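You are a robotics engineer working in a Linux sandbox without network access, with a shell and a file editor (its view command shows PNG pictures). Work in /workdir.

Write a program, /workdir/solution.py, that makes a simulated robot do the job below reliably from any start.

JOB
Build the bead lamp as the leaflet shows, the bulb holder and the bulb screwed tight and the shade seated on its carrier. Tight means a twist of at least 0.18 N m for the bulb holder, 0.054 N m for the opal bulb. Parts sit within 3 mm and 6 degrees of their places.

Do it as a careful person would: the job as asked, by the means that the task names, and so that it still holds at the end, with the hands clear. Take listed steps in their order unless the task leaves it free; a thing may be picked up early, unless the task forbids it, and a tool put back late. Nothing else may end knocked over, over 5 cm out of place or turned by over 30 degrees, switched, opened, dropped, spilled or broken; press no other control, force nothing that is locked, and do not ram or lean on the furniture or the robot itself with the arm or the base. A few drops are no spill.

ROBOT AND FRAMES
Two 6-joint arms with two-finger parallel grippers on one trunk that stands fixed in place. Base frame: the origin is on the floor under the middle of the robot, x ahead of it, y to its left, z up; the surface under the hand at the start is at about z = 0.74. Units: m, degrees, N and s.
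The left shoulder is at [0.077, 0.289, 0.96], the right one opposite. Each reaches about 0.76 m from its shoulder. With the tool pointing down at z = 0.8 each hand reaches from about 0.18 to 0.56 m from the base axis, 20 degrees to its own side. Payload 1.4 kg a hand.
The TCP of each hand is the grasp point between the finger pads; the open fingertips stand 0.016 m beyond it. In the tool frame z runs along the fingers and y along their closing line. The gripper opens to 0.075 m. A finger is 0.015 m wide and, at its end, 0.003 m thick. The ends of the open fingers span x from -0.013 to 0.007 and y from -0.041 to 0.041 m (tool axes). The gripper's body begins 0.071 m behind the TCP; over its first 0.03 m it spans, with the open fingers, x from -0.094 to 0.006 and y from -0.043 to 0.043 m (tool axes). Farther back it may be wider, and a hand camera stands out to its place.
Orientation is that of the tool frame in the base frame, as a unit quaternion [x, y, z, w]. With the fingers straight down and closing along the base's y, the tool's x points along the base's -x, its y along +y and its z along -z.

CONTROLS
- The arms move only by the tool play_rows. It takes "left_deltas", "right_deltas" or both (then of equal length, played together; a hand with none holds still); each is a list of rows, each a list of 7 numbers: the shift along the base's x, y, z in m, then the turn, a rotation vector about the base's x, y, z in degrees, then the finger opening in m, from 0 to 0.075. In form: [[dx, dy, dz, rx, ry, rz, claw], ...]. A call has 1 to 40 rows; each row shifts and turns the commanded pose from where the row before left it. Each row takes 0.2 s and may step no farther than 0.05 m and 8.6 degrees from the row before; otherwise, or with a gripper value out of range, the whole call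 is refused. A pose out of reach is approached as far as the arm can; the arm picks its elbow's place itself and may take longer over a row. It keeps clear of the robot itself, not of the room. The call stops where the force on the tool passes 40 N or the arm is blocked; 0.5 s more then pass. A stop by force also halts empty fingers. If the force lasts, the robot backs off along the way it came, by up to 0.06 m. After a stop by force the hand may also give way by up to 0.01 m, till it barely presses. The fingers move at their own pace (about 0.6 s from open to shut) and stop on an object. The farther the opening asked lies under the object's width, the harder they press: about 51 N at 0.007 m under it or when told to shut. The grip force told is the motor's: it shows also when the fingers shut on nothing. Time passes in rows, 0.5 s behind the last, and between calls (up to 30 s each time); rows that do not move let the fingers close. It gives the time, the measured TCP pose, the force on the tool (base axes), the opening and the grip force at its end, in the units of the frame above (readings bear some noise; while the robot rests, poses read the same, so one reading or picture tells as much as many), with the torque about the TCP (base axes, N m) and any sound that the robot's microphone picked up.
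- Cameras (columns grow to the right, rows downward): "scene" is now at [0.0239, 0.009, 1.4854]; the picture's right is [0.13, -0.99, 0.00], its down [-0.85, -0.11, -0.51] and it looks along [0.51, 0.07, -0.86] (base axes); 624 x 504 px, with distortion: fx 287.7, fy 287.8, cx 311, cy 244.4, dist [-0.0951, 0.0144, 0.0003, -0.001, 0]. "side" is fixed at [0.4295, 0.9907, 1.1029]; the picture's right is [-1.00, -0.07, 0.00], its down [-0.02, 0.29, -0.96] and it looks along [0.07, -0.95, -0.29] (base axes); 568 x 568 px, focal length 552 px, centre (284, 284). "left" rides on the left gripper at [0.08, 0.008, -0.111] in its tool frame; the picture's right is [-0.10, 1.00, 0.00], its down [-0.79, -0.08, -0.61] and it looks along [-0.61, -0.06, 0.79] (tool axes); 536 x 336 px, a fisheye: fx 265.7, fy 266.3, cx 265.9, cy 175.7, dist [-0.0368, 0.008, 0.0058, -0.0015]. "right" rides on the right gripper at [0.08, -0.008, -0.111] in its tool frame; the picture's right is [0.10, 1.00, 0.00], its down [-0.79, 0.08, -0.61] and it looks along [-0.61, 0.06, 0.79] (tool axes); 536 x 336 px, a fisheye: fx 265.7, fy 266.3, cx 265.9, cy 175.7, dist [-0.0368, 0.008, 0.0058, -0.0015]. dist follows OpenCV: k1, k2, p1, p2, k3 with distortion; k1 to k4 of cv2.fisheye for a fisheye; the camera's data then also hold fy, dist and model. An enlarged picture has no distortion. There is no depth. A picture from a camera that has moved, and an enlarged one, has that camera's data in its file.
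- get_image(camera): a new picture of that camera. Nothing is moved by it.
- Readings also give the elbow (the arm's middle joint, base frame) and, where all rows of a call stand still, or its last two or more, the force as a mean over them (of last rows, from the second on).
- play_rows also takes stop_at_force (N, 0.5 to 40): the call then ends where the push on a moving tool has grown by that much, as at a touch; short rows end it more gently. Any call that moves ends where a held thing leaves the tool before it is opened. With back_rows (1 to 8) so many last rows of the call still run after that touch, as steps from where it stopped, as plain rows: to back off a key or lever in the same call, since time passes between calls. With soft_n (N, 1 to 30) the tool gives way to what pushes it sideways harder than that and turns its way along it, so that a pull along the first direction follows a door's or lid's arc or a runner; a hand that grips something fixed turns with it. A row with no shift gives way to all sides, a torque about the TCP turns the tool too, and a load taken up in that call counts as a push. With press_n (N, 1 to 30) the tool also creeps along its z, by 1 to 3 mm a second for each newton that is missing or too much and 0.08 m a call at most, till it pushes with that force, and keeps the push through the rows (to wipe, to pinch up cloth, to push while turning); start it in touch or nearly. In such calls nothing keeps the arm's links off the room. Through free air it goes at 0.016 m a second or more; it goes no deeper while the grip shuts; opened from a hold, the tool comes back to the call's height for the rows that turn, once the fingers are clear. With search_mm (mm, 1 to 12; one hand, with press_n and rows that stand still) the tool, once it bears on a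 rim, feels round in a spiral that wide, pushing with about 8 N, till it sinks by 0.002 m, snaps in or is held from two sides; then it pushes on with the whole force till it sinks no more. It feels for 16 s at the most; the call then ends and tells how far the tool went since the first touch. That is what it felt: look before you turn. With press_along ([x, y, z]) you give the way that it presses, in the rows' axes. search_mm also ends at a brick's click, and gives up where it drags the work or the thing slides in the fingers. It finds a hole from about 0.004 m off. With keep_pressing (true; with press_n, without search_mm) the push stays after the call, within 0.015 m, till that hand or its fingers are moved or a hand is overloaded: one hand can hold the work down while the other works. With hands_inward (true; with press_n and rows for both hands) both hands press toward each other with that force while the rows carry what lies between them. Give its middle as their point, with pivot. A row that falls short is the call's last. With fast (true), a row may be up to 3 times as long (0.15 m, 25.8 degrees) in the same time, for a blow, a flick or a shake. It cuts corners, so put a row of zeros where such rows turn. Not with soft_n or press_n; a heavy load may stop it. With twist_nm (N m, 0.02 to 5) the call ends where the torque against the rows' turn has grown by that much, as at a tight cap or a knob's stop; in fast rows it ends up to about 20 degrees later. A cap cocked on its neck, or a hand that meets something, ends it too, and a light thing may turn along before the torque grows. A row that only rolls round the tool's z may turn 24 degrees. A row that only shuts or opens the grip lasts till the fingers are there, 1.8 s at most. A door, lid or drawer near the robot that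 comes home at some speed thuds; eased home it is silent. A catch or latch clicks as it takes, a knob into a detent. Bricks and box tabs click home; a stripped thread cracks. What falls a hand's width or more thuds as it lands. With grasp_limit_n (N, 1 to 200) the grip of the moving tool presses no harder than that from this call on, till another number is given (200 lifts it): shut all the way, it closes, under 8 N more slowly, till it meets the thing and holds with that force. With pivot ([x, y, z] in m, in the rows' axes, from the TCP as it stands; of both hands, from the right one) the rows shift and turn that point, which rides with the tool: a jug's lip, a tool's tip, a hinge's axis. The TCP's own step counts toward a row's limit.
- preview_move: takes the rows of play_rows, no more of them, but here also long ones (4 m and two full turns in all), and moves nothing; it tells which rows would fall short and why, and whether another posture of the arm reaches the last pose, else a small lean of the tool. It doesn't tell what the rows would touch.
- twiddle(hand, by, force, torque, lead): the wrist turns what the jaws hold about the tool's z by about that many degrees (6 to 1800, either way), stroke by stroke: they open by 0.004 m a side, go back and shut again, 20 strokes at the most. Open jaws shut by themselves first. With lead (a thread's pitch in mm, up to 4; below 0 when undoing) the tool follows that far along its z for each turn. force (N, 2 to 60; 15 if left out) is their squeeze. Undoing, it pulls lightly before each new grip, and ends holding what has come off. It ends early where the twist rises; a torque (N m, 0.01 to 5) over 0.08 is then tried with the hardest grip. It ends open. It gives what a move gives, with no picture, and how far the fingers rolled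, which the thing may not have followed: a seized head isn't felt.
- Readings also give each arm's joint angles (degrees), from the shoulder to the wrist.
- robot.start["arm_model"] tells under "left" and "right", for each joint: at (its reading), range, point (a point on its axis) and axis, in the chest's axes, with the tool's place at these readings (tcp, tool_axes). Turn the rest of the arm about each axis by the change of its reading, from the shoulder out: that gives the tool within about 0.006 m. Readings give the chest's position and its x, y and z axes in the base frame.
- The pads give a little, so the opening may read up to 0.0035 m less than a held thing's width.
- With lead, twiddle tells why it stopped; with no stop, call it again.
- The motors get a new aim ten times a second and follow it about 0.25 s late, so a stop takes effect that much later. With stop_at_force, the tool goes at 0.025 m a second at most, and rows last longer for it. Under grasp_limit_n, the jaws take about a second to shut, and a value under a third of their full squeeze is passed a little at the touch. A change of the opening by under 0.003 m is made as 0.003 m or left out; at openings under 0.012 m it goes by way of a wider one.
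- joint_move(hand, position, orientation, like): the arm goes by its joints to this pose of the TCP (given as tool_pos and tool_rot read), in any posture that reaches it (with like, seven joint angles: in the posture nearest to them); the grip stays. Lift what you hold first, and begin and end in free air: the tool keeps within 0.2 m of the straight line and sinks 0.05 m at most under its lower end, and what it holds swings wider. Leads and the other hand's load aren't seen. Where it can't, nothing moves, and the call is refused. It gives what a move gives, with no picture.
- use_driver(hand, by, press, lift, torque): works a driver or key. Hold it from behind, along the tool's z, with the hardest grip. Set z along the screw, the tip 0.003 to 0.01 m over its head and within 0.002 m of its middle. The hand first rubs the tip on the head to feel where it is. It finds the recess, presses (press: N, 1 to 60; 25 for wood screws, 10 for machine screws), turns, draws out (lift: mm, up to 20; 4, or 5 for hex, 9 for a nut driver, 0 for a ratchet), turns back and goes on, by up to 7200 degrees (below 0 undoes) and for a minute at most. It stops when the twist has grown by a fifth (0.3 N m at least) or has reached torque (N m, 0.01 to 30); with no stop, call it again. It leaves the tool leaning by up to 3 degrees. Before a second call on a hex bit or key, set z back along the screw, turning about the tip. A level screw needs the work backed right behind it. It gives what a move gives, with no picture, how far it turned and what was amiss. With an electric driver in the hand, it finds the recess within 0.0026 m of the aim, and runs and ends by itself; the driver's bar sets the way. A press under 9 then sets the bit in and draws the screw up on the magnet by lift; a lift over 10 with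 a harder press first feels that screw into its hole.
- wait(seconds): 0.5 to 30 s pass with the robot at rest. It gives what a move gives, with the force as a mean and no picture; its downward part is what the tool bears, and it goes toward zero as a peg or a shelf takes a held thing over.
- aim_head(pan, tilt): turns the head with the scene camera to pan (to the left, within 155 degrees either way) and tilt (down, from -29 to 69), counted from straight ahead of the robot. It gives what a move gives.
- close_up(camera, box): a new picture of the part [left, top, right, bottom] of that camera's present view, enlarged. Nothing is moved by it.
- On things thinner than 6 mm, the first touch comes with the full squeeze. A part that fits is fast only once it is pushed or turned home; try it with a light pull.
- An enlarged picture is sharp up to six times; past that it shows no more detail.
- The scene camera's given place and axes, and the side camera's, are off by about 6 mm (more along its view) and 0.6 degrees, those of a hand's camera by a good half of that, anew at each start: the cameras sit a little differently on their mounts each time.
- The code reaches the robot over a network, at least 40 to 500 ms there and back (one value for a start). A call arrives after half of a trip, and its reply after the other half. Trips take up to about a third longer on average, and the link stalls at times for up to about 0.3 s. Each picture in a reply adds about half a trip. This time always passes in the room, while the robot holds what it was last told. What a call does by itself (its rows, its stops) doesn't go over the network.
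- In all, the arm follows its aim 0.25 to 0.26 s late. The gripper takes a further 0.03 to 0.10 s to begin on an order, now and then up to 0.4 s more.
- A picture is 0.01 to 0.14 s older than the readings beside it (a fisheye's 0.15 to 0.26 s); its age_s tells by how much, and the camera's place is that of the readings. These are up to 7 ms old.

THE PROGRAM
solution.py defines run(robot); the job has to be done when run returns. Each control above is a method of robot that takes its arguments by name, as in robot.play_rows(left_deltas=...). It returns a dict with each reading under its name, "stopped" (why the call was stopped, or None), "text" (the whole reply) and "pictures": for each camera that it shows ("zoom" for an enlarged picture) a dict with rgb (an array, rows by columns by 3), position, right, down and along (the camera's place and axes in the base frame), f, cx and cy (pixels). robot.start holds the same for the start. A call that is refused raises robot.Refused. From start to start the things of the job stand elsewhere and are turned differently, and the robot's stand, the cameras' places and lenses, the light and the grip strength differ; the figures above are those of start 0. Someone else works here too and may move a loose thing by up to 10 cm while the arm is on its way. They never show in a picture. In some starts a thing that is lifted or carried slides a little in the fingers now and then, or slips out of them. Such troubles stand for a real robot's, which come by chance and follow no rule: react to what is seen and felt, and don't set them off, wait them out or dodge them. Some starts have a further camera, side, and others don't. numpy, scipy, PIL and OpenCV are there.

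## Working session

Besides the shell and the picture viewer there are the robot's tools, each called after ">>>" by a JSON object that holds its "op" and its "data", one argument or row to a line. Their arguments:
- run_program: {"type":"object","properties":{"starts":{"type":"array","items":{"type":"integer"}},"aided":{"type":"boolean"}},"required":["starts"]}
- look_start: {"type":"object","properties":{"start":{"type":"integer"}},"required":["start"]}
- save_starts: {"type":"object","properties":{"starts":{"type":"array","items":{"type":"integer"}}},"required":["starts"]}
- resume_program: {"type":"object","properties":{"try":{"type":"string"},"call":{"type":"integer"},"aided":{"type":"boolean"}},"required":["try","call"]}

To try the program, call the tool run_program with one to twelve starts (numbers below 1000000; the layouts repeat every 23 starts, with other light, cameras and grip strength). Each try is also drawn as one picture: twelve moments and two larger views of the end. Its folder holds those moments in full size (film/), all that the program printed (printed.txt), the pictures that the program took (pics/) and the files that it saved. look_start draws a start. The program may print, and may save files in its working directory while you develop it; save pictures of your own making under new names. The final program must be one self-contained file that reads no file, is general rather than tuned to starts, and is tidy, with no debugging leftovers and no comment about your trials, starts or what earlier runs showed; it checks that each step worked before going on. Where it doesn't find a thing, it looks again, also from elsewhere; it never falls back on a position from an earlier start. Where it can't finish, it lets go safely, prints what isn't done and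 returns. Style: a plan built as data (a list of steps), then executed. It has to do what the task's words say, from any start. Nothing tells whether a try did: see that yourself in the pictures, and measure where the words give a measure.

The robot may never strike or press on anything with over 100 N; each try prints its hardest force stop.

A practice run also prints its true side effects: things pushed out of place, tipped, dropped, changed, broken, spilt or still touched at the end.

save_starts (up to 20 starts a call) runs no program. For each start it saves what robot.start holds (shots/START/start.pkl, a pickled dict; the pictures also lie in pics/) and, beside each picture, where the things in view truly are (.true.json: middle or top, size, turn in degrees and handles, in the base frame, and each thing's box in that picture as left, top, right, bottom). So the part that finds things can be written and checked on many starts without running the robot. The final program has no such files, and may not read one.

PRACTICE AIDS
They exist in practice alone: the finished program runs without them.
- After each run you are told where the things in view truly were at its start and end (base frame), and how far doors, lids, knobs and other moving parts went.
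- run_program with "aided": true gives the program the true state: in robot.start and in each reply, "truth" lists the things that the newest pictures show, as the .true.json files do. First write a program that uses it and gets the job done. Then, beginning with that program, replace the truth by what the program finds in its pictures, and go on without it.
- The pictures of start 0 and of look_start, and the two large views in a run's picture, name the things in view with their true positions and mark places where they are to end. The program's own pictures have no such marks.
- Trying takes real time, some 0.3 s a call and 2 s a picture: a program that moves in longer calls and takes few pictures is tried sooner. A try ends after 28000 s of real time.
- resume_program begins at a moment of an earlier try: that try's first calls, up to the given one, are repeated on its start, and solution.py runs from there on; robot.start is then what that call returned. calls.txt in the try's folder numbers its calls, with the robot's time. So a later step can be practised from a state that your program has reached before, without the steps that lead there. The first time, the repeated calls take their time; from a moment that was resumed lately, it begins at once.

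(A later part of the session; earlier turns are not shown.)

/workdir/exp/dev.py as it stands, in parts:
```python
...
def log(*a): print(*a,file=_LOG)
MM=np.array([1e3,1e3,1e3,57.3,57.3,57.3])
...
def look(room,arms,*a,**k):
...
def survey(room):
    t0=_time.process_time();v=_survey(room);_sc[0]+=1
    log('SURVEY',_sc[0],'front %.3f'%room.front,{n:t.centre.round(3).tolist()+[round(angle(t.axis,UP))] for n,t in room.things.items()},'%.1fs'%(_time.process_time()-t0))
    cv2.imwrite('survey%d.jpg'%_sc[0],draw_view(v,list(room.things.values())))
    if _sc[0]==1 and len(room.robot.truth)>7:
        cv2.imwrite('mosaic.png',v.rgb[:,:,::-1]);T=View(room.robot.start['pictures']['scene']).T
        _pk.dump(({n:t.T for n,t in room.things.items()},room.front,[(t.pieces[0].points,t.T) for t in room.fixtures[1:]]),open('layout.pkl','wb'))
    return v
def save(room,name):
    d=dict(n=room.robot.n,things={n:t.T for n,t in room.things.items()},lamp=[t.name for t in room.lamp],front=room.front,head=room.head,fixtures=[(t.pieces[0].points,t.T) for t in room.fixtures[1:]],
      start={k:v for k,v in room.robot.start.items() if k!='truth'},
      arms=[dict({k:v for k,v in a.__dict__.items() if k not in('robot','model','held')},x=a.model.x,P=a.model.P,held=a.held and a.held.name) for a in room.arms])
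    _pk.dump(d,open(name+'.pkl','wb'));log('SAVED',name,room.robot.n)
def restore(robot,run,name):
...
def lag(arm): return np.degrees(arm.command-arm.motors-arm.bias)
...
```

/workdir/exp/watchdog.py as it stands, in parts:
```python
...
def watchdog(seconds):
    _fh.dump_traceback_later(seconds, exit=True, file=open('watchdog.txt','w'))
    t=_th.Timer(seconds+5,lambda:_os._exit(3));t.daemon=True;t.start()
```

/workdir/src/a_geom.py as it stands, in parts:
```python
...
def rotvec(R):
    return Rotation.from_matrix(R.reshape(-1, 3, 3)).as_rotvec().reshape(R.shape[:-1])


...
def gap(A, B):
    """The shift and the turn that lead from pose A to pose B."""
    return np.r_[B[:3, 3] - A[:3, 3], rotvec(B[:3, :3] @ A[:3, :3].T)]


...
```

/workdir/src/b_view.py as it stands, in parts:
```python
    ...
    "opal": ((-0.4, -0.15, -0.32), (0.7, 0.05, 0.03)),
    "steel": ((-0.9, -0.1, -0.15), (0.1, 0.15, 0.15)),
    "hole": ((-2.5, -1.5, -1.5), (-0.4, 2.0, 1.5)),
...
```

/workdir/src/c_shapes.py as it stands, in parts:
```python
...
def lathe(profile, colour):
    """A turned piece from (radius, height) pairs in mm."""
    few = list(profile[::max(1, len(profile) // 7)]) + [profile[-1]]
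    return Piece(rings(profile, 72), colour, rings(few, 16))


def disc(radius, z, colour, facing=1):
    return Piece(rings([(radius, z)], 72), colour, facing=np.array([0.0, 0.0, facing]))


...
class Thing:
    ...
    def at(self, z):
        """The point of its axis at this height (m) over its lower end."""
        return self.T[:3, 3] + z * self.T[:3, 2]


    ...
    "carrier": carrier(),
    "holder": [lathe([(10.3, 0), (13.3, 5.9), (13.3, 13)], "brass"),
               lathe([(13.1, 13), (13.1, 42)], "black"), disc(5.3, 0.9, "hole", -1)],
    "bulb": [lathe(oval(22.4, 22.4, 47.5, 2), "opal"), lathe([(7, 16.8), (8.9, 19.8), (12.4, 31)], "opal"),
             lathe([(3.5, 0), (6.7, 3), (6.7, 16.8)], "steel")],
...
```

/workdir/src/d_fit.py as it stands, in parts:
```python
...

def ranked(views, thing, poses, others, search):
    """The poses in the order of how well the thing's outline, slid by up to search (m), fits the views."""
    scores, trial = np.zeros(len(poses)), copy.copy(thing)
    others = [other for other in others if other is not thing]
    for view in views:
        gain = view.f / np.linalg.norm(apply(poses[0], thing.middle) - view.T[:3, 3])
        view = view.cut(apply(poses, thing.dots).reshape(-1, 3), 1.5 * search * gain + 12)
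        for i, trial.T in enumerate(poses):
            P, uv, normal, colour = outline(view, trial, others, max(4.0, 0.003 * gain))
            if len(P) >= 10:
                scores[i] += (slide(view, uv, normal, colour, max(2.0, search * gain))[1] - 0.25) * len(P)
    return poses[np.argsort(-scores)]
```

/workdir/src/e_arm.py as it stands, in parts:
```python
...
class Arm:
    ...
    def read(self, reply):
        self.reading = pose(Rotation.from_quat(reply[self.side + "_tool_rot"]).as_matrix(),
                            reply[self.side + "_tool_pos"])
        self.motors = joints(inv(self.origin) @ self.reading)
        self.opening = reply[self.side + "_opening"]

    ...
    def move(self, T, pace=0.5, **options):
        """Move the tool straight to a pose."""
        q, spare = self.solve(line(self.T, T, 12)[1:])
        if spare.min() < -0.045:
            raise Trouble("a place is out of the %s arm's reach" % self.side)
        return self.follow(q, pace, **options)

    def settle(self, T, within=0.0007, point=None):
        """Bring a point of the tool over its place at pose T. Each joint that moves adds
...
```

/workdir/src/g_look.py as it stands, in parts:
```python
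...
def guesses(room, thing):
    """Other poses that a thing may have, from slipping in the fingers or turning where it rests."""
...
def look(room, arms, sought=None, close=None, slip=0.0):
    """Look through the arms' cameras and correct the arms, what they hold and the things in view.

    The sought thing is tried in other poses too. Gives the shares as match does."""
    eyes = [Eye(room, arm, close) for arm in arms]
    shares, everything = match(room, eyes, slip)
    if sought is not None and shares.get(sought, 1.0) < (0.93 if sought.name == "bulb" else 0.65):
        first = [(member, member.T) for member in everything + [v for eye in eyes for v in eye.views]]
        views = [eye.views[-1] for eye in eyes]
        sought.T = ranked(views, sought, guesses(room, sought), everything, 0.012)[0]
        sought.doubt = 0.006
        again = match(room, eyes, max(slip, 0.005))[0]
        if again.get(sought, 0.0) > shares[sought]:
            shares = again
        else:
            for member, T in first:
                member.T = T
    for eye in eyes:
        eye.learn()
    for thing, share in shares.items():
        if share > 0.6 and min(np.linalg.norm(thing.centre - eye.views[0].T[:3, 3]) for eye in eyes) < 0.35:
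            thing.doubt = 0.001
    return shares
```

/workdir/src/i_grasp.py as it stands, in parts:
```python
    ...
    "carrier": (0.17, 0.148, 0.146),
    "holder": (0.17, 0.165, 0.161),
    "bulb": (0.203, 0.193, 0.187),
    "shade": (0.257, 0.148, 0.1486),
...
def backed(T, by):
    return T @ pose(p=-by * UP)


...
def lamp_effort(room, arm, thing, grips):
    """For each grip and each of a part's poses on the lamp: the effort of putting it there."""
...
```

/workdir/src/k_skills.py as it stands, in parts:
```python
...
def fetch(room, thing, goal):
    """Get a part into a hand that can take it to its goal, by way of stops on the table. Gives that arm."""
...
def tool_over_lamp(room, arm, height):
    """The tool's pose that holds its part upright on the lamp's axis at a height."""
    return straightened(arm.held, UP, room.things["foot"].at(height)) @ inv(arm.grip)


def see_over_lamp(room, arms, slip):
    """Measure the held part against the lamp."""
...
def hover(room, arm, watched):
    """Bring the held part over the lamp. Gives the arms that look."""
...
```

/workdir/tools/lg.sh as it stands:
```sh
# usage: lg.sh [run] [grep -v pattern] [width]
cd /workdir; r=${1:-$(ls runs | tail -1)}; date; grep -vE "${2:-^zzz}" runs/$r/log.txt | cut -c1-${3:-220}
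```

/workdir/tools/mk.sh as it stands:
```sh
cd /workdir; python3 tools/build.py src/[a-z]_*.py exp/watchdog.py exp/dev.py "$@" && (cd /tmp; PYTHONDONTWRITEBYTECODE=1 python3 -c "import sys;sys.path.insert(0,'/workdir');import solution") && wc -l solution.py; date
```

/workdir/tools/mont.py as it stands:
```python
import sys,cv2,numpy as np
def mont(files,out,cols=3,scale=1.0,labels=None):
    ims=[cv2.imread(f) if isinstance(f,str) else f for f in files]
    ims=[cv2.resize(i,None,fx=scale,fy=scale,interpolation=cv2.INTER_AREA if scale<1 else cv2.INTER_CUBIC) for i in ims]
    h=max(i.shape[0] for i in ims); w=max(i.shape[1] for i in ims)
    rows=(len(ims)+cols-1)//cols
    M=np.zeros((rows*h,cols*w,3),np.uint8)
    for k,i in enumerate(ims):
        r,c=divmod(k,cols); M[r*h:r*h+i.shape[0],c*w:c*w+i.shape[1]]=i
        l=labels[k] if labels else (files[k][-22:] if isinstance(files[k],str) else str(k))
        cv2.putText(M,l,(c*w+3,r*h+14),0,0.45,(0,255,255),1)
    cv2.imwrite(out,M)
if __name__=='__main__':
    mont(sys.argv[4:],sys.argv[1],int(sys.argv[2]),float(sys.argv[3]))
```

View /workdir/view/a.png

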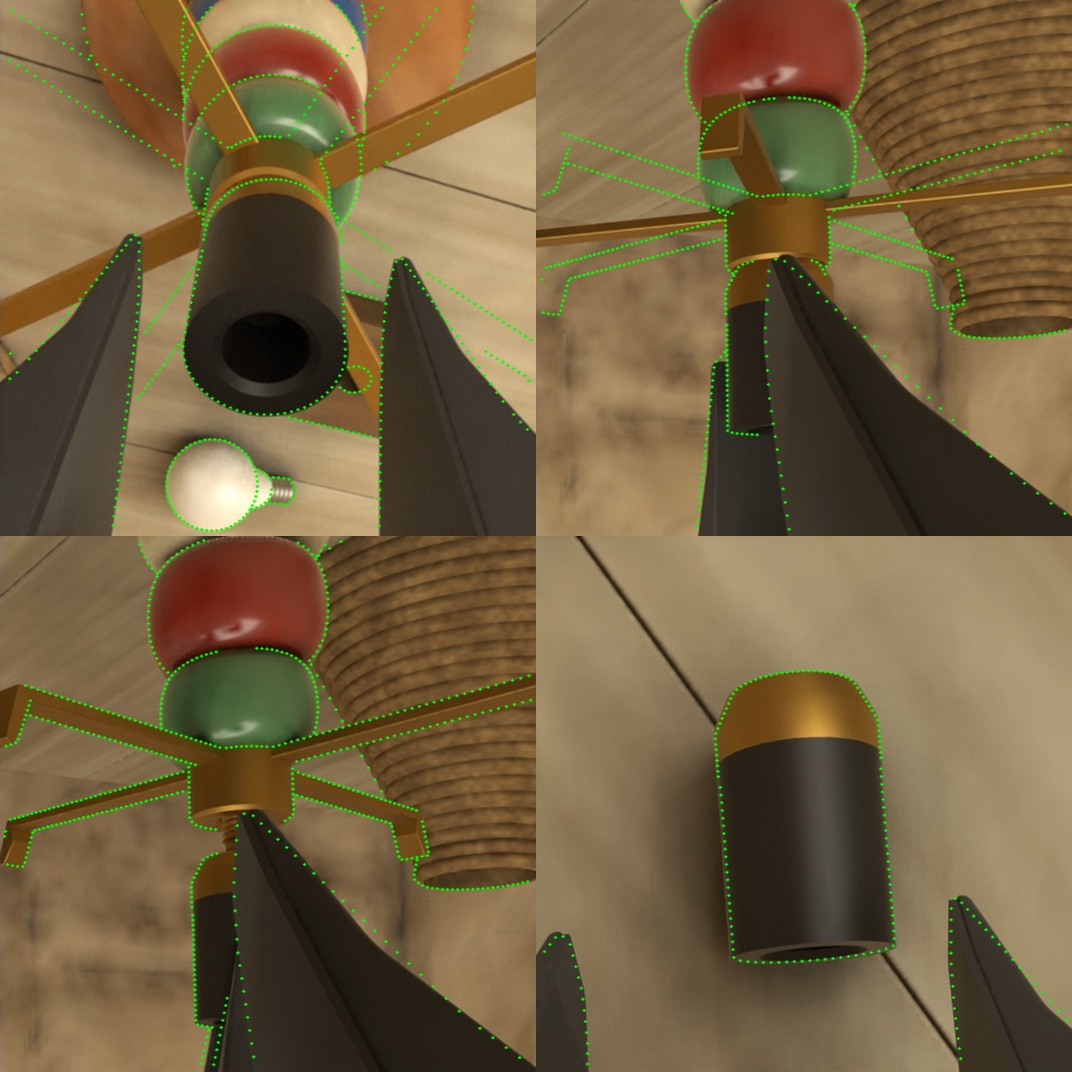

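```bash
cd /workdir; grep SAVED runs/018_start6/log.txt; python3 - <<'E'
s=open('src/c_shapes.py').read()
s=s.replace('''    "holder": [lathe([(10.3, 0), (13.3, 5.9), (13.3, 13)], "brass"),
               lathe([(13.1, 13), (13.1, 42)], "black"), disc(5.3, 0.9, "hole", -1)],''','''    "holder": [lathe([(10.3, 0), (13.3, 5.9), (13.3, 12.2)], "brass"), lathe([(13.1, 12.2), (13.1, 42)], "black"),
               disc(5.3, 0.9, "hole", -1), disc(7.25, 40.3, "hole")],''')
open('src/c_shapes.py','w').write(s)
s=open('src/i_grasp.py').read()
s=s.replace('"holder": (0.17, 0.165, 0.161)','"holder": (0.17, 0.166, 0.162)').replace('"bulb": (0.203, 0.193, 0.187)','"bulb": (0.204, 0.194, 0.188)')
open('src/i_grasp.py','w').write(s)
E
cat > exp/e8.py <<'E'
def run(robot):
    watchdog(900)
    room=restore(robot,'018_start6','tight');R,L=room.arms;robot=room.robot
    try:
        look(room,[R],room.things['carrier'])
        R.move(backed(R.T,0.03))
        survey(room)
        t=room.things['bulb']
        arm=fetch(room,t,lambda a,g:lamp_effort(room,a,t,g));save(room,'bheld')
        arms=hover(room,arm,True);save(room,'hover')
        for k in range(3):
            T=tool_over_lamp(room,arm,0.207);arm.move(T,0.15,rest=2);arm.settle(T,0.0005,t.at(0));log('align',gap(arm.T,T)*MM)
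            see_over_lamp(room,arms,0.0005);T=tool_over_lamp(room,arm,0.207);log('align',gap(arm.T,T)*MM)
            if np.linalg.norm(gap(t.T,T@arm.grip)[:2])<0.0007: break
        T=tool_over_lamp(room,arm,0.186);arm.move(T,0.08,free=False,rest=2);log('down',gap(t.T,T@arm.grip)*MM,lag(arm))
        see_over_lamp(room,arms,0.001);log('down',gap(t.T,tool_over_lamp(room,arm,0.186)@arm.grip)*MM);save(room,'touch')
    except Trouble as e: print('Trouble',e);log('TROUBLE',e)
    room.robot.get_image(camera='scene')
E
sh tools/mk.sh exp/e8.py
```

```text
SAVED tight 406
1835 solution.py
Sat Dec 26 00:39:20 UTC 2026
```

>>> {"op": "resume_program", "data": {
  "try": "018_start6",
  "call": 406
}}

```text
start 6: the program ran to its end; ended at 745 s after 27 calls; force stops 0; side effects: bl bulb is still touched; picture: runs/019_start6/film.png
truly, at the start (base frame, m): weighted lamp foot middle [0.45, 0.12, 0.825], turned -90.0 degrees; blue lamp bead middle [0.288, 0.27, 0.759], turned 71.0 degrees; cream lamp bead middle [0.404, 0.233, 0.756], turned -7.0 degrees; red lamp bead middle [0.564, 0.26, 0.754], turned -97.0 degrees; green lamp bead middle [0.327, 0.068, 0.752], turned -104.0 degrees; brass shade carrier middle [0.4, 0.512, 0.748], turned -142.0 degrees; coiled rope shade middle [0.562, -0.247, 0.806], turned 131.0 degrees; bulb holder middle [0.582, 0.069, 0.753], turned -178.0 degrees; opal bulb middle [0.556, -0.062, 0.757], turned 22.0 degrees; drilled bulb block middle [0.47, -0.03, 0.751], turned -90.0 degrees
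truly, at the end (base frame, m): weighted lamp foot middle [0.334, -0.108, 0.825], turned -134.0 degrees; blue lamp bead middle [0.334, -0.108, 0.781], turned 44.0 degrees; cream lamp bead middle [0.334, -0.108, 0.816], turned -86.0 degrees; red lamp bead middle [0.334, -0.108, 0.847], turned -177.0 degrees; green lamp bead middle [0.334, -0.108, 0.874], turned -147.0 degrees; brass shade carrier middle [0.334, -0.108, 0.894], turned 134.0 degrees; coiled rope shade middle [0.562, -0.247, 0.806], turned 131.0 degrees; bulb holder middle [0.334, -0.108, 0.923], turned 48.0 degrees; opal bulb middle [0.551, -0.063, 0.789], turned 21.0 degrees; drilled bulb block middle [0.47, -0.03, 0.751], turned -90.0 degrees
Trouble the bulb doesn't show in the fingers
```

```bash
cd /workdir; sh tools/lg.sh 019_start6 'SAVED|miss' 260; rm -f view/a.png;  python3 tools/mont.py view/a.png 1 0.8 runs/019_start6/look00[345].jpg
```

```text
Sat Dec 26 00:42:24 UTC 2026
look1 r [-0.1, 0.0, 0.1, -0.0, -0.0, -0.0] cre93 foo98 car92 hol80 gre94 red80 bul60 blu81 sha98   1.7s
  #408 t=705.4 play r5  [0.3335, -0.1108, 0.9677] F [-0.5, -0.3, -2.1] M [0.05, -0.01, 0.01] 0.0448 0.2  
  #409 t=709.2 play r15  [0.1885, -0.4049, 1.0096] F [3.0, -1.5, 2.7] M [-0.04, 0.04, -0.09] 0.0448 0.0  
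  #410 t=714.7 play l24  [0.1427, 0.473, 0.9856] F [-0.7, -4.7, -2.7] M [0.03, -0.04, 0.05] 0.0749 0.1  
SURVEY 1 front 0.300 {'foot': [0.341, -0.108, 0.826, 0], 'blue': [0.341, -0.108, 0.783, 0], 'cream': [0.341, -0.108, 0.818, 0], 'red': [0.341, -0.108, 0.849, 0], 'green': [0.34, -0.108, 0.875, 0], 'carrier': [0.341, -0.108, 0.895, 0], 'shade': [0.565, -0.243, 
  #418 t=727.7 play r22  [0.5429, -0.0903, 0.833] F [-6.7, -2.4, 0.5] M [-0.02, 0.03, -0.06] 0.0749 0.0  
look2 r [0.8, 0.8, 0.6, 0.2, -0.2, 0.0] bul97 blu43 blo76 foo93  {'bul': [-1.5, 0.1, 0.8]} 0.3s
  #421 t=730.8 play r6  [0.547, -0.0856, 0.7902] F [-3.8, -1.3, 0.0] M [-0.07, 0.02, -0.06] 0.0749 0.0  
look3 r [0.2, -0.4, 0.4, 0.1, -0.0, -0.1] bul93 blo84 foo84   0.5s
  #424 t=733.7 play r5  [0.554, -0.0785, 0.7638] F [-8.0, -3.3, 0.9] M [0.0, 0.03, 0.04] 0.0749 0.1  
  #425 t=734.9 play r2  [0.554, -0.0763, 0.761] F [-9.4, -4.4, 0.0] M [-0.07, -0.13, 0.03] 0.0749 0.0  
  #426 t=736.0 play r2  [0.5528, -0.0767, 0.7639] F [-0.9, -0.3, 0.5] M [-0.07, 0.0, 0.01] 0.0749 0.0  
  #427 t=739.2 play r1 {'grasp_limit_n': 12} [0.5527, -0.0763, 0.7623] F [14.1, 5.9, 0.7] M [-0.04, 0.07, -0.02] 0.0429 11.4  
  #428 t=741.3 play r7  [0.5485, -0.0769, 0.7942] F [-1.1, -0.4, -0.8] M [0.01, -0.06, 0.0] 0.0429 11.8  
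look4 r [0.4, -0.3, 1.2, 0.1, -0.1, 0.0] bul39 blo96 foo82 grip [0.0, 0.0, 0.0, -0.0, 0.0, -0.0]  1.1s
look5 r [0.2, -0.1, 0.5, 0.1, -0.1, -0.0] bul28 blo96 foo82 grip [7.6, 17.3, -5.9, -14.6, -0.0, -19.0]  1.2s
TROUBLE the bulb doesn't show in the fingers
```

View /workdir/view/a.png

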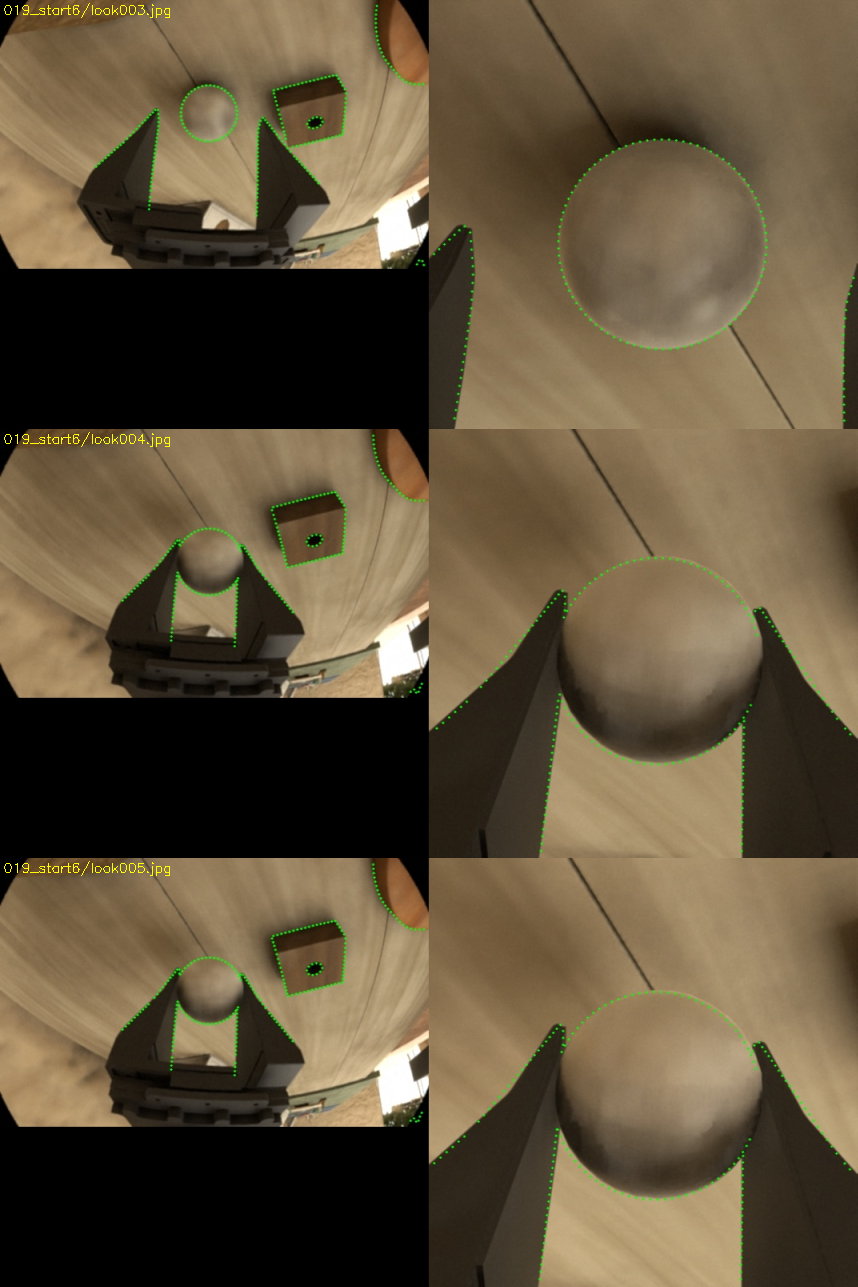

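```bash
cd /workdir; python3 - <<'E'
s=open('src/b_view.py').read()
s=s.replace('''    "steel":''','''    "glass": ((-1.5, -0.15, -0.32), (0.7, 0.14, 0.16)),
    "steel":''')
open('src/b_view.py','w').write(s)
s=open('src/c_shapes.py').read()
s=s.replace('''47.5, 2), "opal"), lathe([(7, 16.8), (8.9, 19.8), (12.4, 31)], "opal")''','''47.5, 2), "glass"), lathe([(7, 16.8), (8.9, 19.8), (12.4, 31)], "glass")''')
open('src/c_shapes.py','w').write(s)
s=open('src/d_fit.py').read()
s=s.replace('''def ranked(views, thing, poses, others, search):
    """The poses in the order of how well the thing's outline, slid by up to search (m), fits the views."""
    scores, trial = np.zeros(len(poses)), copy.copy(thing)
''','''def ranked(views, thing, poses, others, search, inertia=0.0):
    """The poses in the order of how well the thing's outline, slid by up to search (m), fits the views.

    With inertia, those that are turned least from its present pose are preferred."""
    scores, trial = -inertia * np.linalg.norm(rotvec(poses[:, :3, :3] @ thing.T[:3, :3].T), axis=1), copy.copy(thing)
''')
open('src/d_fit.py','w').write(s)
s=open('src/g_look.py').read()
s=s.replace("guesses(room, sought), everything, 0.012)[0]","guesses(room, sought), everything, 0.012, 6.0)[0]")
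open('src/g_look.py','w').write(s)
E
python3 tools/tsurvey.py 0 12 | cut -c1-170; sh tools/mk.sh exp/e8.py
```

```text
/011_start23 0.244 8.2s missing [] mean [-10.   4.] worst bulb 1.3 tilt []
/011_start24 0.212 8.7s missing [] mean [1. 3.] worst shade 1.4 tilt []
/011_start25 0.298 8.6s missing [] mean [-7.  4.] worst bulb 3.2 tilt []
/011_start26 0.198 8.6s missing [] mean [-10. -10.] worst foot 1.0 tilt []
/011_start27 0.306 8.6s missing [] mean [ 4. -3.] worst bulb 1.2 tilt []
/011_start28 0.264 9.1s missing [] mean [6. 6.] worst carrier 0.9 tilt []
/011_start29 0.220 9.7s missing [] mean [2. 7.] worst blue 0.9 tilt []
/011_start30 0.312 8.7s missing [] mean [ 2. -1.] worst bulb 1.7 tilt []
/011_start31 0.296 8.8s missing [] mean [2. 8.] worst bulb 1.7 tilt []
/011_start32 0.262 9.3s missing [] mean [ 4. -0.] worst bulb 1.7 tilt []
/011_start33 0.196 9.8s missing [] mean [-5.  0.] worst cream 1.4 tilt []
/011_start34 0.208 11.1s missing [] mean [-3. -6.] worst blue 1.1 tilt []
1838 solution.py
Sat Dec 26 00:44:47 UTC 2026
```

>>> {"op": "resume_program", "data": {
  "try": "018_start6",
  "call": 406
}}

```text
start 6: the program ran to its end; ended at 831 s after 78 calls; force stops 1, the hardest at 40 N; side effects: bl bulb is still touched; picture: runs/020_start6/film.png
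truly, at the start (base frame, m): weighted lamp foot middle [0.45, 0.12, 0.825], turned -90.0 degrees; blue lamp bead middle [0.288, 0.27, 0.759], turned 71.0 degrees; cream lamp bead middle [0.404, 0.233, 0.756], turned -7.0 degrees; red lamp bead middle [0.564, 0.26, 0.754], turned -97.0 degrees; green lamp bead middle [0.327, 0.068, 0.752], turned -104.0 degrees; brass shade carrier middle [0.4, 0.512, 0.748], turned -142.0 degrees; coiled rope shade middle [0.562, -0.247, 0.806], turned 131.0 degrees; bulb holder middle [0.582, 0.069, 0.753], turned -178.0 degrees; opal bulb middle [0.556, -0.062, 0.757], turned 22.0 degrees; drilled bulb block middle [0.47, -0.03, 0.751], turned -90.0 degrees
truly, at the end (base frame, m): weighted lamp foot middle [0.334, -0.108, 0.825], turned -134.0 degrees; blue lamp bead middle [0.334, -0.108, 0.781], turned 44.0 degrees; cream lamp bead middle [0.334, -0.108, 0.816], turned -86.0 degrees; red lamp bead middle [0.334, -0.108, 0.847], turned -177.0 degrees; green lamp bead middle [0.334, -0.108, 0.874], turned -147.0 degrees; brass shade carrier middle [0.334, -0.108, 0.894], turned 134.0 degrees; coiled rope shade middle [0.562, -0.247, 0.806], turned 131.0 degrees; bulb holder middle [0.334, -0.108, 0.923], turned 48.0 degrees; opal bulb middle [0.334, -0.108, 0.97], turned -175.0 degrees; drilled bulb block middle [0.47, -0.03, 0.751], turned -90.0 degrees
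```

```bash
cd /workdir; sh tools/lg.sh 020_start6 'SURVEY' 330 | tail -n +12 | sed 's/lev \[.*//; s/^  #\([0-9]*\) t=[0-9.]* play/#\1/' | grep -v miss; rm -f view/a.png; ls runs/020_start6/look*; python3 tools/mont.py view/a.png 1 0.7 $(ls runs/020_start6/look* | tail -2)
```

```text
#421 r6  [0.5483, -0.0831, 0.7919] F [-5.3, -2.8, 0.5] M [-0.05, 0.01, -0.04] 0.0749 0.0  
look3 r [0.2, -0.0, 0.5, 0.1, -0.0, -0.1] bul94 foo83 blo99   0.2s
#424 r5  [0.5534, -0.0792, 0.7653] F [-6.0, -3.7, 0.6] M [0.02, 0.02, 0.04] 0.0749 0.0  
#425 r2  [0.5545, -0.0765, 0.7644] F [1.0, 0.1, 0.2] M [-0.08, 0.01, -0.04] 0.0749 0.2  
#426 r2  [0.5503, -0.0777, 0.7629] F [-3.1, -2.3, 1.3] M [-0.03, -0.01, 0.03] 0.0749 0.1  
#427 r2  [0.554, -0.076, 0.7618] F [9.0, 3.3, -1.0] M [0.04, 0.09, -0.03] 0.0749 0.0  
#428 r2  [0.5507, -0.0779, 0.7606] F [5.3, 2.3, 0.2] M [-0.02, -0.01, -0.04] 0.0749 0.1  
#429 r3  [0.5489, -0.0792, 0.7619] F [-2.5, -1.7, -0.6] M [0.04, 0.0, 0.03] 0.0749 0.1  
#430 r1 {'grasp_limit_n': 12} [0.5509, -0.0789, 0.7629] F [2.2, 0.8, 0.2] M [-0.02, 0.03, -0.01] 0.0429 11.4  
#431 r6  [0.5465, -0.0808, 0.7997] F [2.4, 0.1, -1.8] M [-0.01, -0.03, 0.01] 0.0429 11.1  
look4 r [0.6, -0.6, 1.1, 0.0, -0.2, 0.1] bul81 foo79 blo97 grip [-1.8, 3.0, -1.1, 0.3, -0.5, -4.0]  0.9s
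#434 r29  [0.3762, -0.2885, 0.796] F [0.2, -0.5, 0.6] M [-0.06, 0.07, -0.08] 0.0429 11.9  
look5 r [1.4, -0.4, -1.5, -0.1, 0.1, -0.4] bul93 sha98 foo89 blo82 grip [-1.2, -1.2, -0.6, 0.7, -1.6, 1.4] {'foo': [-2.1, -0.9, 0.0], 'sha': [1.9, -0.6, 0.1]} 1.5s
#437 r5  [0.3723, -0.287, 0.7663] F [0.9, -0.6, 1.8] M [0.04, 0.06, -0.03] 0.0429 11.5  
#438 r2  [0.3689, -0.2868, 0.7651] F [-1.1, 0.8, 0.9] M [-0.03, 0.02, -0.07] 0.0429 11.8  
#439 r2  [0.3692, -0.287, 0.7642] F [-1.6, -1.3, 1.4] M [0.02, 0.0, -0.04] 0.0429 11.8  
#440 r3  [0.3722, -0.2873, 0.7592] F [-0.7, 0.5, 3.8] M [-0.06, -0.02, 0.05] 0.0429 11.0  
#441 r1  [0.3699, -0.2868, 0.7574] F [-2.2, 0.6, 4.8] M [-0.17, -0.27, 0.05] 0.0728 0.1  
#442 r6  [0.3672, -0.2962, 0.7955] F [-0.4, 0.9, -3.0] M [-0.05, -0.03, -0.07] 0.073 0.1  
look6 r [0.1, 0.0, 0.2, 0.1, -0.0, -0.0] bul91 sha97 foo100 blo67   0.6s
#445 r31  [0.3763, -0.3387, 0.8178] F [-3.0, 2.7, 1.0] M [-0.06, -0.08, 0.06] 0.073 0.1  
look7 r [-0.8, -0.7, -1.0, -0.2, 0.0, 0.1] bul83 sha93 foo100   0.5s
#448 r7  [0.3772, -0.3074, 0.79] F [0.7, -1.4, 1.3] M [-0.08, 0.05, 0.09] 0.073 0.1  
look8 r [-0.1, -0.1, 0.1, -0.1, -0.0, 0.0] bul81 sha97 foo100   0.6s
#451 r6  [0.3815, -0.2911, 0.7774] F [-4.9, -5.8, 10.5] M [-1.51, -0.38, -0.67] 0.0726 0.1  
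#452 r2  [0.3813, -0.291, 0.7771] F [-3.2, -5.5, 8.7] M [-1.08, -0.39, -0.57] 0.0726 0.0  
#453 r2  [0.382, -0.2905, 0.7766] F [-4.7, -8.2, 12.6] M [-1.78, -0.44, -0.87] 0.0724 0.0  
#454 r2  [0.3816, -0.2896, 0.7755] F [-6.0, -9.2, 16.3] M [-2.09, -0.49, -1.14] 0.0724 0.1  
#455 r2  [0.3817, -0.2887, 0.7745] F [-7.7, -11.3, 18.9] M [-2.52, -0.39, -1.04] 0.0726 0.0  
#456 r2  [0.3821, -0.2872, 0.7744] F [-8.0, -10.7, 22.9] M [-2.64, -0.26, -0.95] 0.0728 0.0  
#457 r1 {'grasp_limit_n': 12} [0.3839, -0.2824, 0.7742] F [-2.6, -10.6, 20.7] M [-2.58, 0.22, -0.23] 0.0437 14.9  
#458 r6  [0.3831, -0.2755, 0.777] F [-1.3, 0.2, 1.1] M [0.08, 0.06, -0.02] 0.0435 13.4 stopped in row 3 (right hand): the force on the tool passed its limit at 40 N (the readings are from after the stop); the commanded pose is now the measured one stops so far: 1, the hardest at 40 N | stopped in row 3 (right hand
look9 r [0.4, -0.1, 0.1, -0.0, -0.0, -0.0] bul77 sha100 foo100 grip [0.3, -0.2, 3.2, 0.2, -0.5, -0.4]  1.0s
SAVED bheld 460
#461 r26  [0.3263, -0.106, 1.0115] F [2.2, 1.3, 2.2] M [0.01, 0.05, -0.04] 0.0433 12.7  stops so far: 1, the hardest at 40 N
#462 l23  [0.2439, 0.0521, 0.9633] F [1.0, 0.8, 2.5] M [0.08, 0.0, -0.02] 0.0749 0.1  stops so far: 1, the hardest at 40 N
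look10 r [-0.7, 0.4, 0.3, 0.1, -0.1, 0.1] l [1.1, 0.3, 0.6, -0.2, -0.1, 0.4] cre75 foo96 blo97 car92 hol66 gre91 red79 bul78 blu94 sha96 grip [0.9, -2.7, 1.5, 2.8, 0.9, -2.0] {'foo': [1.1, 0.7, 0.1], 'blo': [0.6, -2.0, 0.1]} 3.3s
#467 r6  [0.3268, -0.1133, 1.0075] F [2.4, 3.7, 2.1] M [-0.03, 0.03, -0.06] 0.0433 12.6  stops so far: 1, the hardest at 40 N
look11 r [0.6, -0.1, 0.4, -0.0, -0.1, -0.1] l [-0.3, 0.0, -0.2, -0.0, 0.0, 0.0] cre94 foo97 blo95 car91 hol67 gre88 red85 bul76 blu94 sha97 grip [-0.1, -0.0, 0.0, 0.1, -0.0, 0.1]  3.3s
SAVED hover 471
#472 r4  [0.3279, -0.1138, 1.0002] F [2.6, 2.9, 2.2] M [-0.08, 0.04, -0.07] 0.0433 12.3  stops so far: 1, the hardest at 40 N
#473 r2  [0.3279, -0.1141, 1.0002] F [2.2, 2.4, 1.2] M [-0.01, 0.03, -0.07] 0.0433 12.9  stops so far: 1, the hardest at 40 N
#474 r2  [0.3278, -0.1145, 1.0004] F [3.4, 2.4, 1.8] M [-0.04, 0.06, -0.09] 0.0433 12.4  stops so far: 1, the hardest at 40 N
align [ 0.3   0.14  0.81  0.13  0.06 -0.78]
look12 r [0.5, -0.0, 0.3, 0.0, 0.0, -0.1] l [-0.3, -0.1, -0.2, -0.0, -0.0, -0.0] cre100 foo97 blo97 car92 hol61 gre84 red87 bul76 blu94 sha98 grip [0.0, -0.1, -0.1, 0.1, 0.2, 0.0]  3.4s
align [ 0.1  -0.01  0.61  0.29 -0.07 -0.  ]
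#479 r13  [0.328, -0.1147, 0.9896] F [1.2, 1.6, 8.0] M [-0.08, 0.02, -0.03] 0.0433 12.1  stops so far: 1, the hardest at 40 N
down [-0.91 -0.2  -9.77 -0.47  1.15 -0.27] [-0.29  0.58  1.14 -1.01  0.56 -0.16]
look13 r [0.8, -0.0, 0.7, 0.0, -0.1, -0.1] l [-0.2, 0.0, -0.1, 0.0, 0.0, -0.0] cre94 foo97 blo96 car92 hol57 gre85 red91 bul76 blu94 sha98 grip [1.1, -0.0, -0.5, 0.2, 1.3, 0.6]  2.5s
down [ -0.14   0.37 -10.34   0.12   0.07   0.  ]
SAVED touch 483
runs/020_start6/look001.jpg
runs/020_start6/look002.jpg
runs/020_start6/look003.jpg
runs/020_start6/look004.jpg
runs/020_start6/look005.jpg
runs/020_start6/look006.jpg
runs/020_start6/look007.jpg
runs/020_start6/look008.jpg
runs/020_start6/look009.jpg
runs/020_start6/look010.jpg
runs/020_start6/look011.jpg
runs/020_start6/look012.jpg
runs/020_start6/look013.jpg
```

View /workdir/view/a.png

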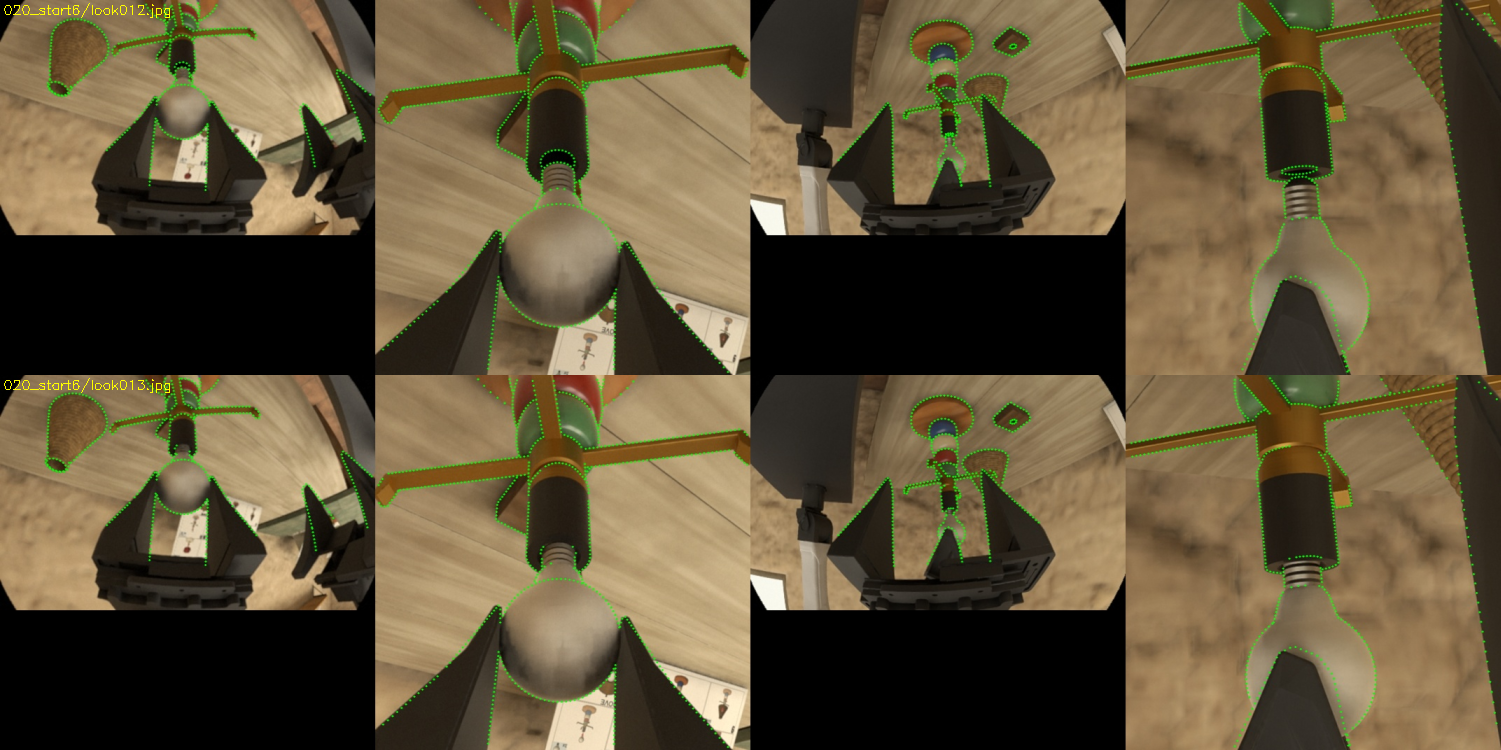

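```bash
cd /workdir; grep -A1 -E "#45[1678] " runs/020_start6/log.txt | cut -c1-200; sed -n '/^45[01]/p' runs/020_start6/calls.txt | cut -c1-200; grep -n "" runs/020_start6/lag.txt | sed -n 18,26p | awk '{print $1,$(NF-5),$(NF-4),$(NF-3),$(NF-2),$(NF-1),$NF}'; ls runs/020_start6/film; rm -f view/a.png; python3 tools/mont.py view/a.png 2 0.9 runs/020_start6/look008.jpg runs/020_start6/film/*0[5678]*
```

```text
  #451 t=778.8 play r6  [0.3815, -0.2911, 0.7774] F [-4.9, -5.8, 10.5] M [-1.51, -0.38, -0.67] 0.0726 0.1  
     miss [3.3, -7.6, 7.8, 0.4, -0.4, -1.4] dq [2.4, 1.0, 2.5, -6.3, 2.0, 4.3] lag [1.89, 0.7, 0.05, -0.43, -0.2, 1.13] lev [30.0, 9.0, -5.0]
--
  #456 t=784.6 play r2  [0.3821, -0.2872, 0.7744] F [-8.0, -10.7, 22.9] M [-2.64, -0.26, -0.95] 0.0728 0.0  
     miss [4.0, -3.9, 4.9, -0.7, -0.5, -0.2] dq [0.3, -0.0, -0.0, -0.1, -0.2, 0.1] lag [1.48, 1.87, 1.06, -1.62, 0.26, -0.12] lev [30.0, 9.0, -5.0]
  #457 t=788.0 play r1 {'grasp_limit_n': 12} [0.3839, -0.2824, 0.7742] F [-2.6, -10.6, 20.7] M [-2.58, 0.22, -0.23] 0.0437 14.9  
  #458 t=789.2 play r6  [0.3831, -0.2755, 0.777] F [-1.3, 0.2, 1.1] M [0.08, 0.06, -0.02] 0.0435 13.4 stopped in row 3 (right hand): the force on the tool passed its limit at 40 N (the readings are fr
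     miss [-1.2, 6.9, -37.5, 0.1, 0.6, 1.1] dq [1.2, -0.3, -0.1, 0.9, -0.1, 0.2] lag [0.0, 0.0, 0.0, 0.0, 0.0, 0.0] lev [30.0, 9.0, -5.0]
450 776.1 s close_up
451 778.8 s play_rows
18:0 0.2 22.9 32.0 32.1 14.8 -68.3
19:0 -30.9 48.4 10.3 58.4 39.1 50.2
20:0 -27.0 49.9 16.1 47.9 41.3 56.6
21:0 -24.6 50.8 18.7 41.7 43.3 60.8
22:0 -24.5 50.7 18.7 41.6 43.2 60.9
23:0 -24.4 50.7 18.7 41.3 43.2 61.1
24:0 -24.1 50.6 18.8 41.1 42.7 61.1
25:0 -23.8 50.8 18.6 41.2 42.5 61.0
26:0 -23.5 50.8 18.5 41.1 42.3 61.1
00_701s.png
01_701s.png
02_715s.png
03_715s.png
04_752s.png
05_752s.png
06_797s.png
07_797s.png
08_831s.png
09_831s.png
10_831s.png
11_831s.png
```

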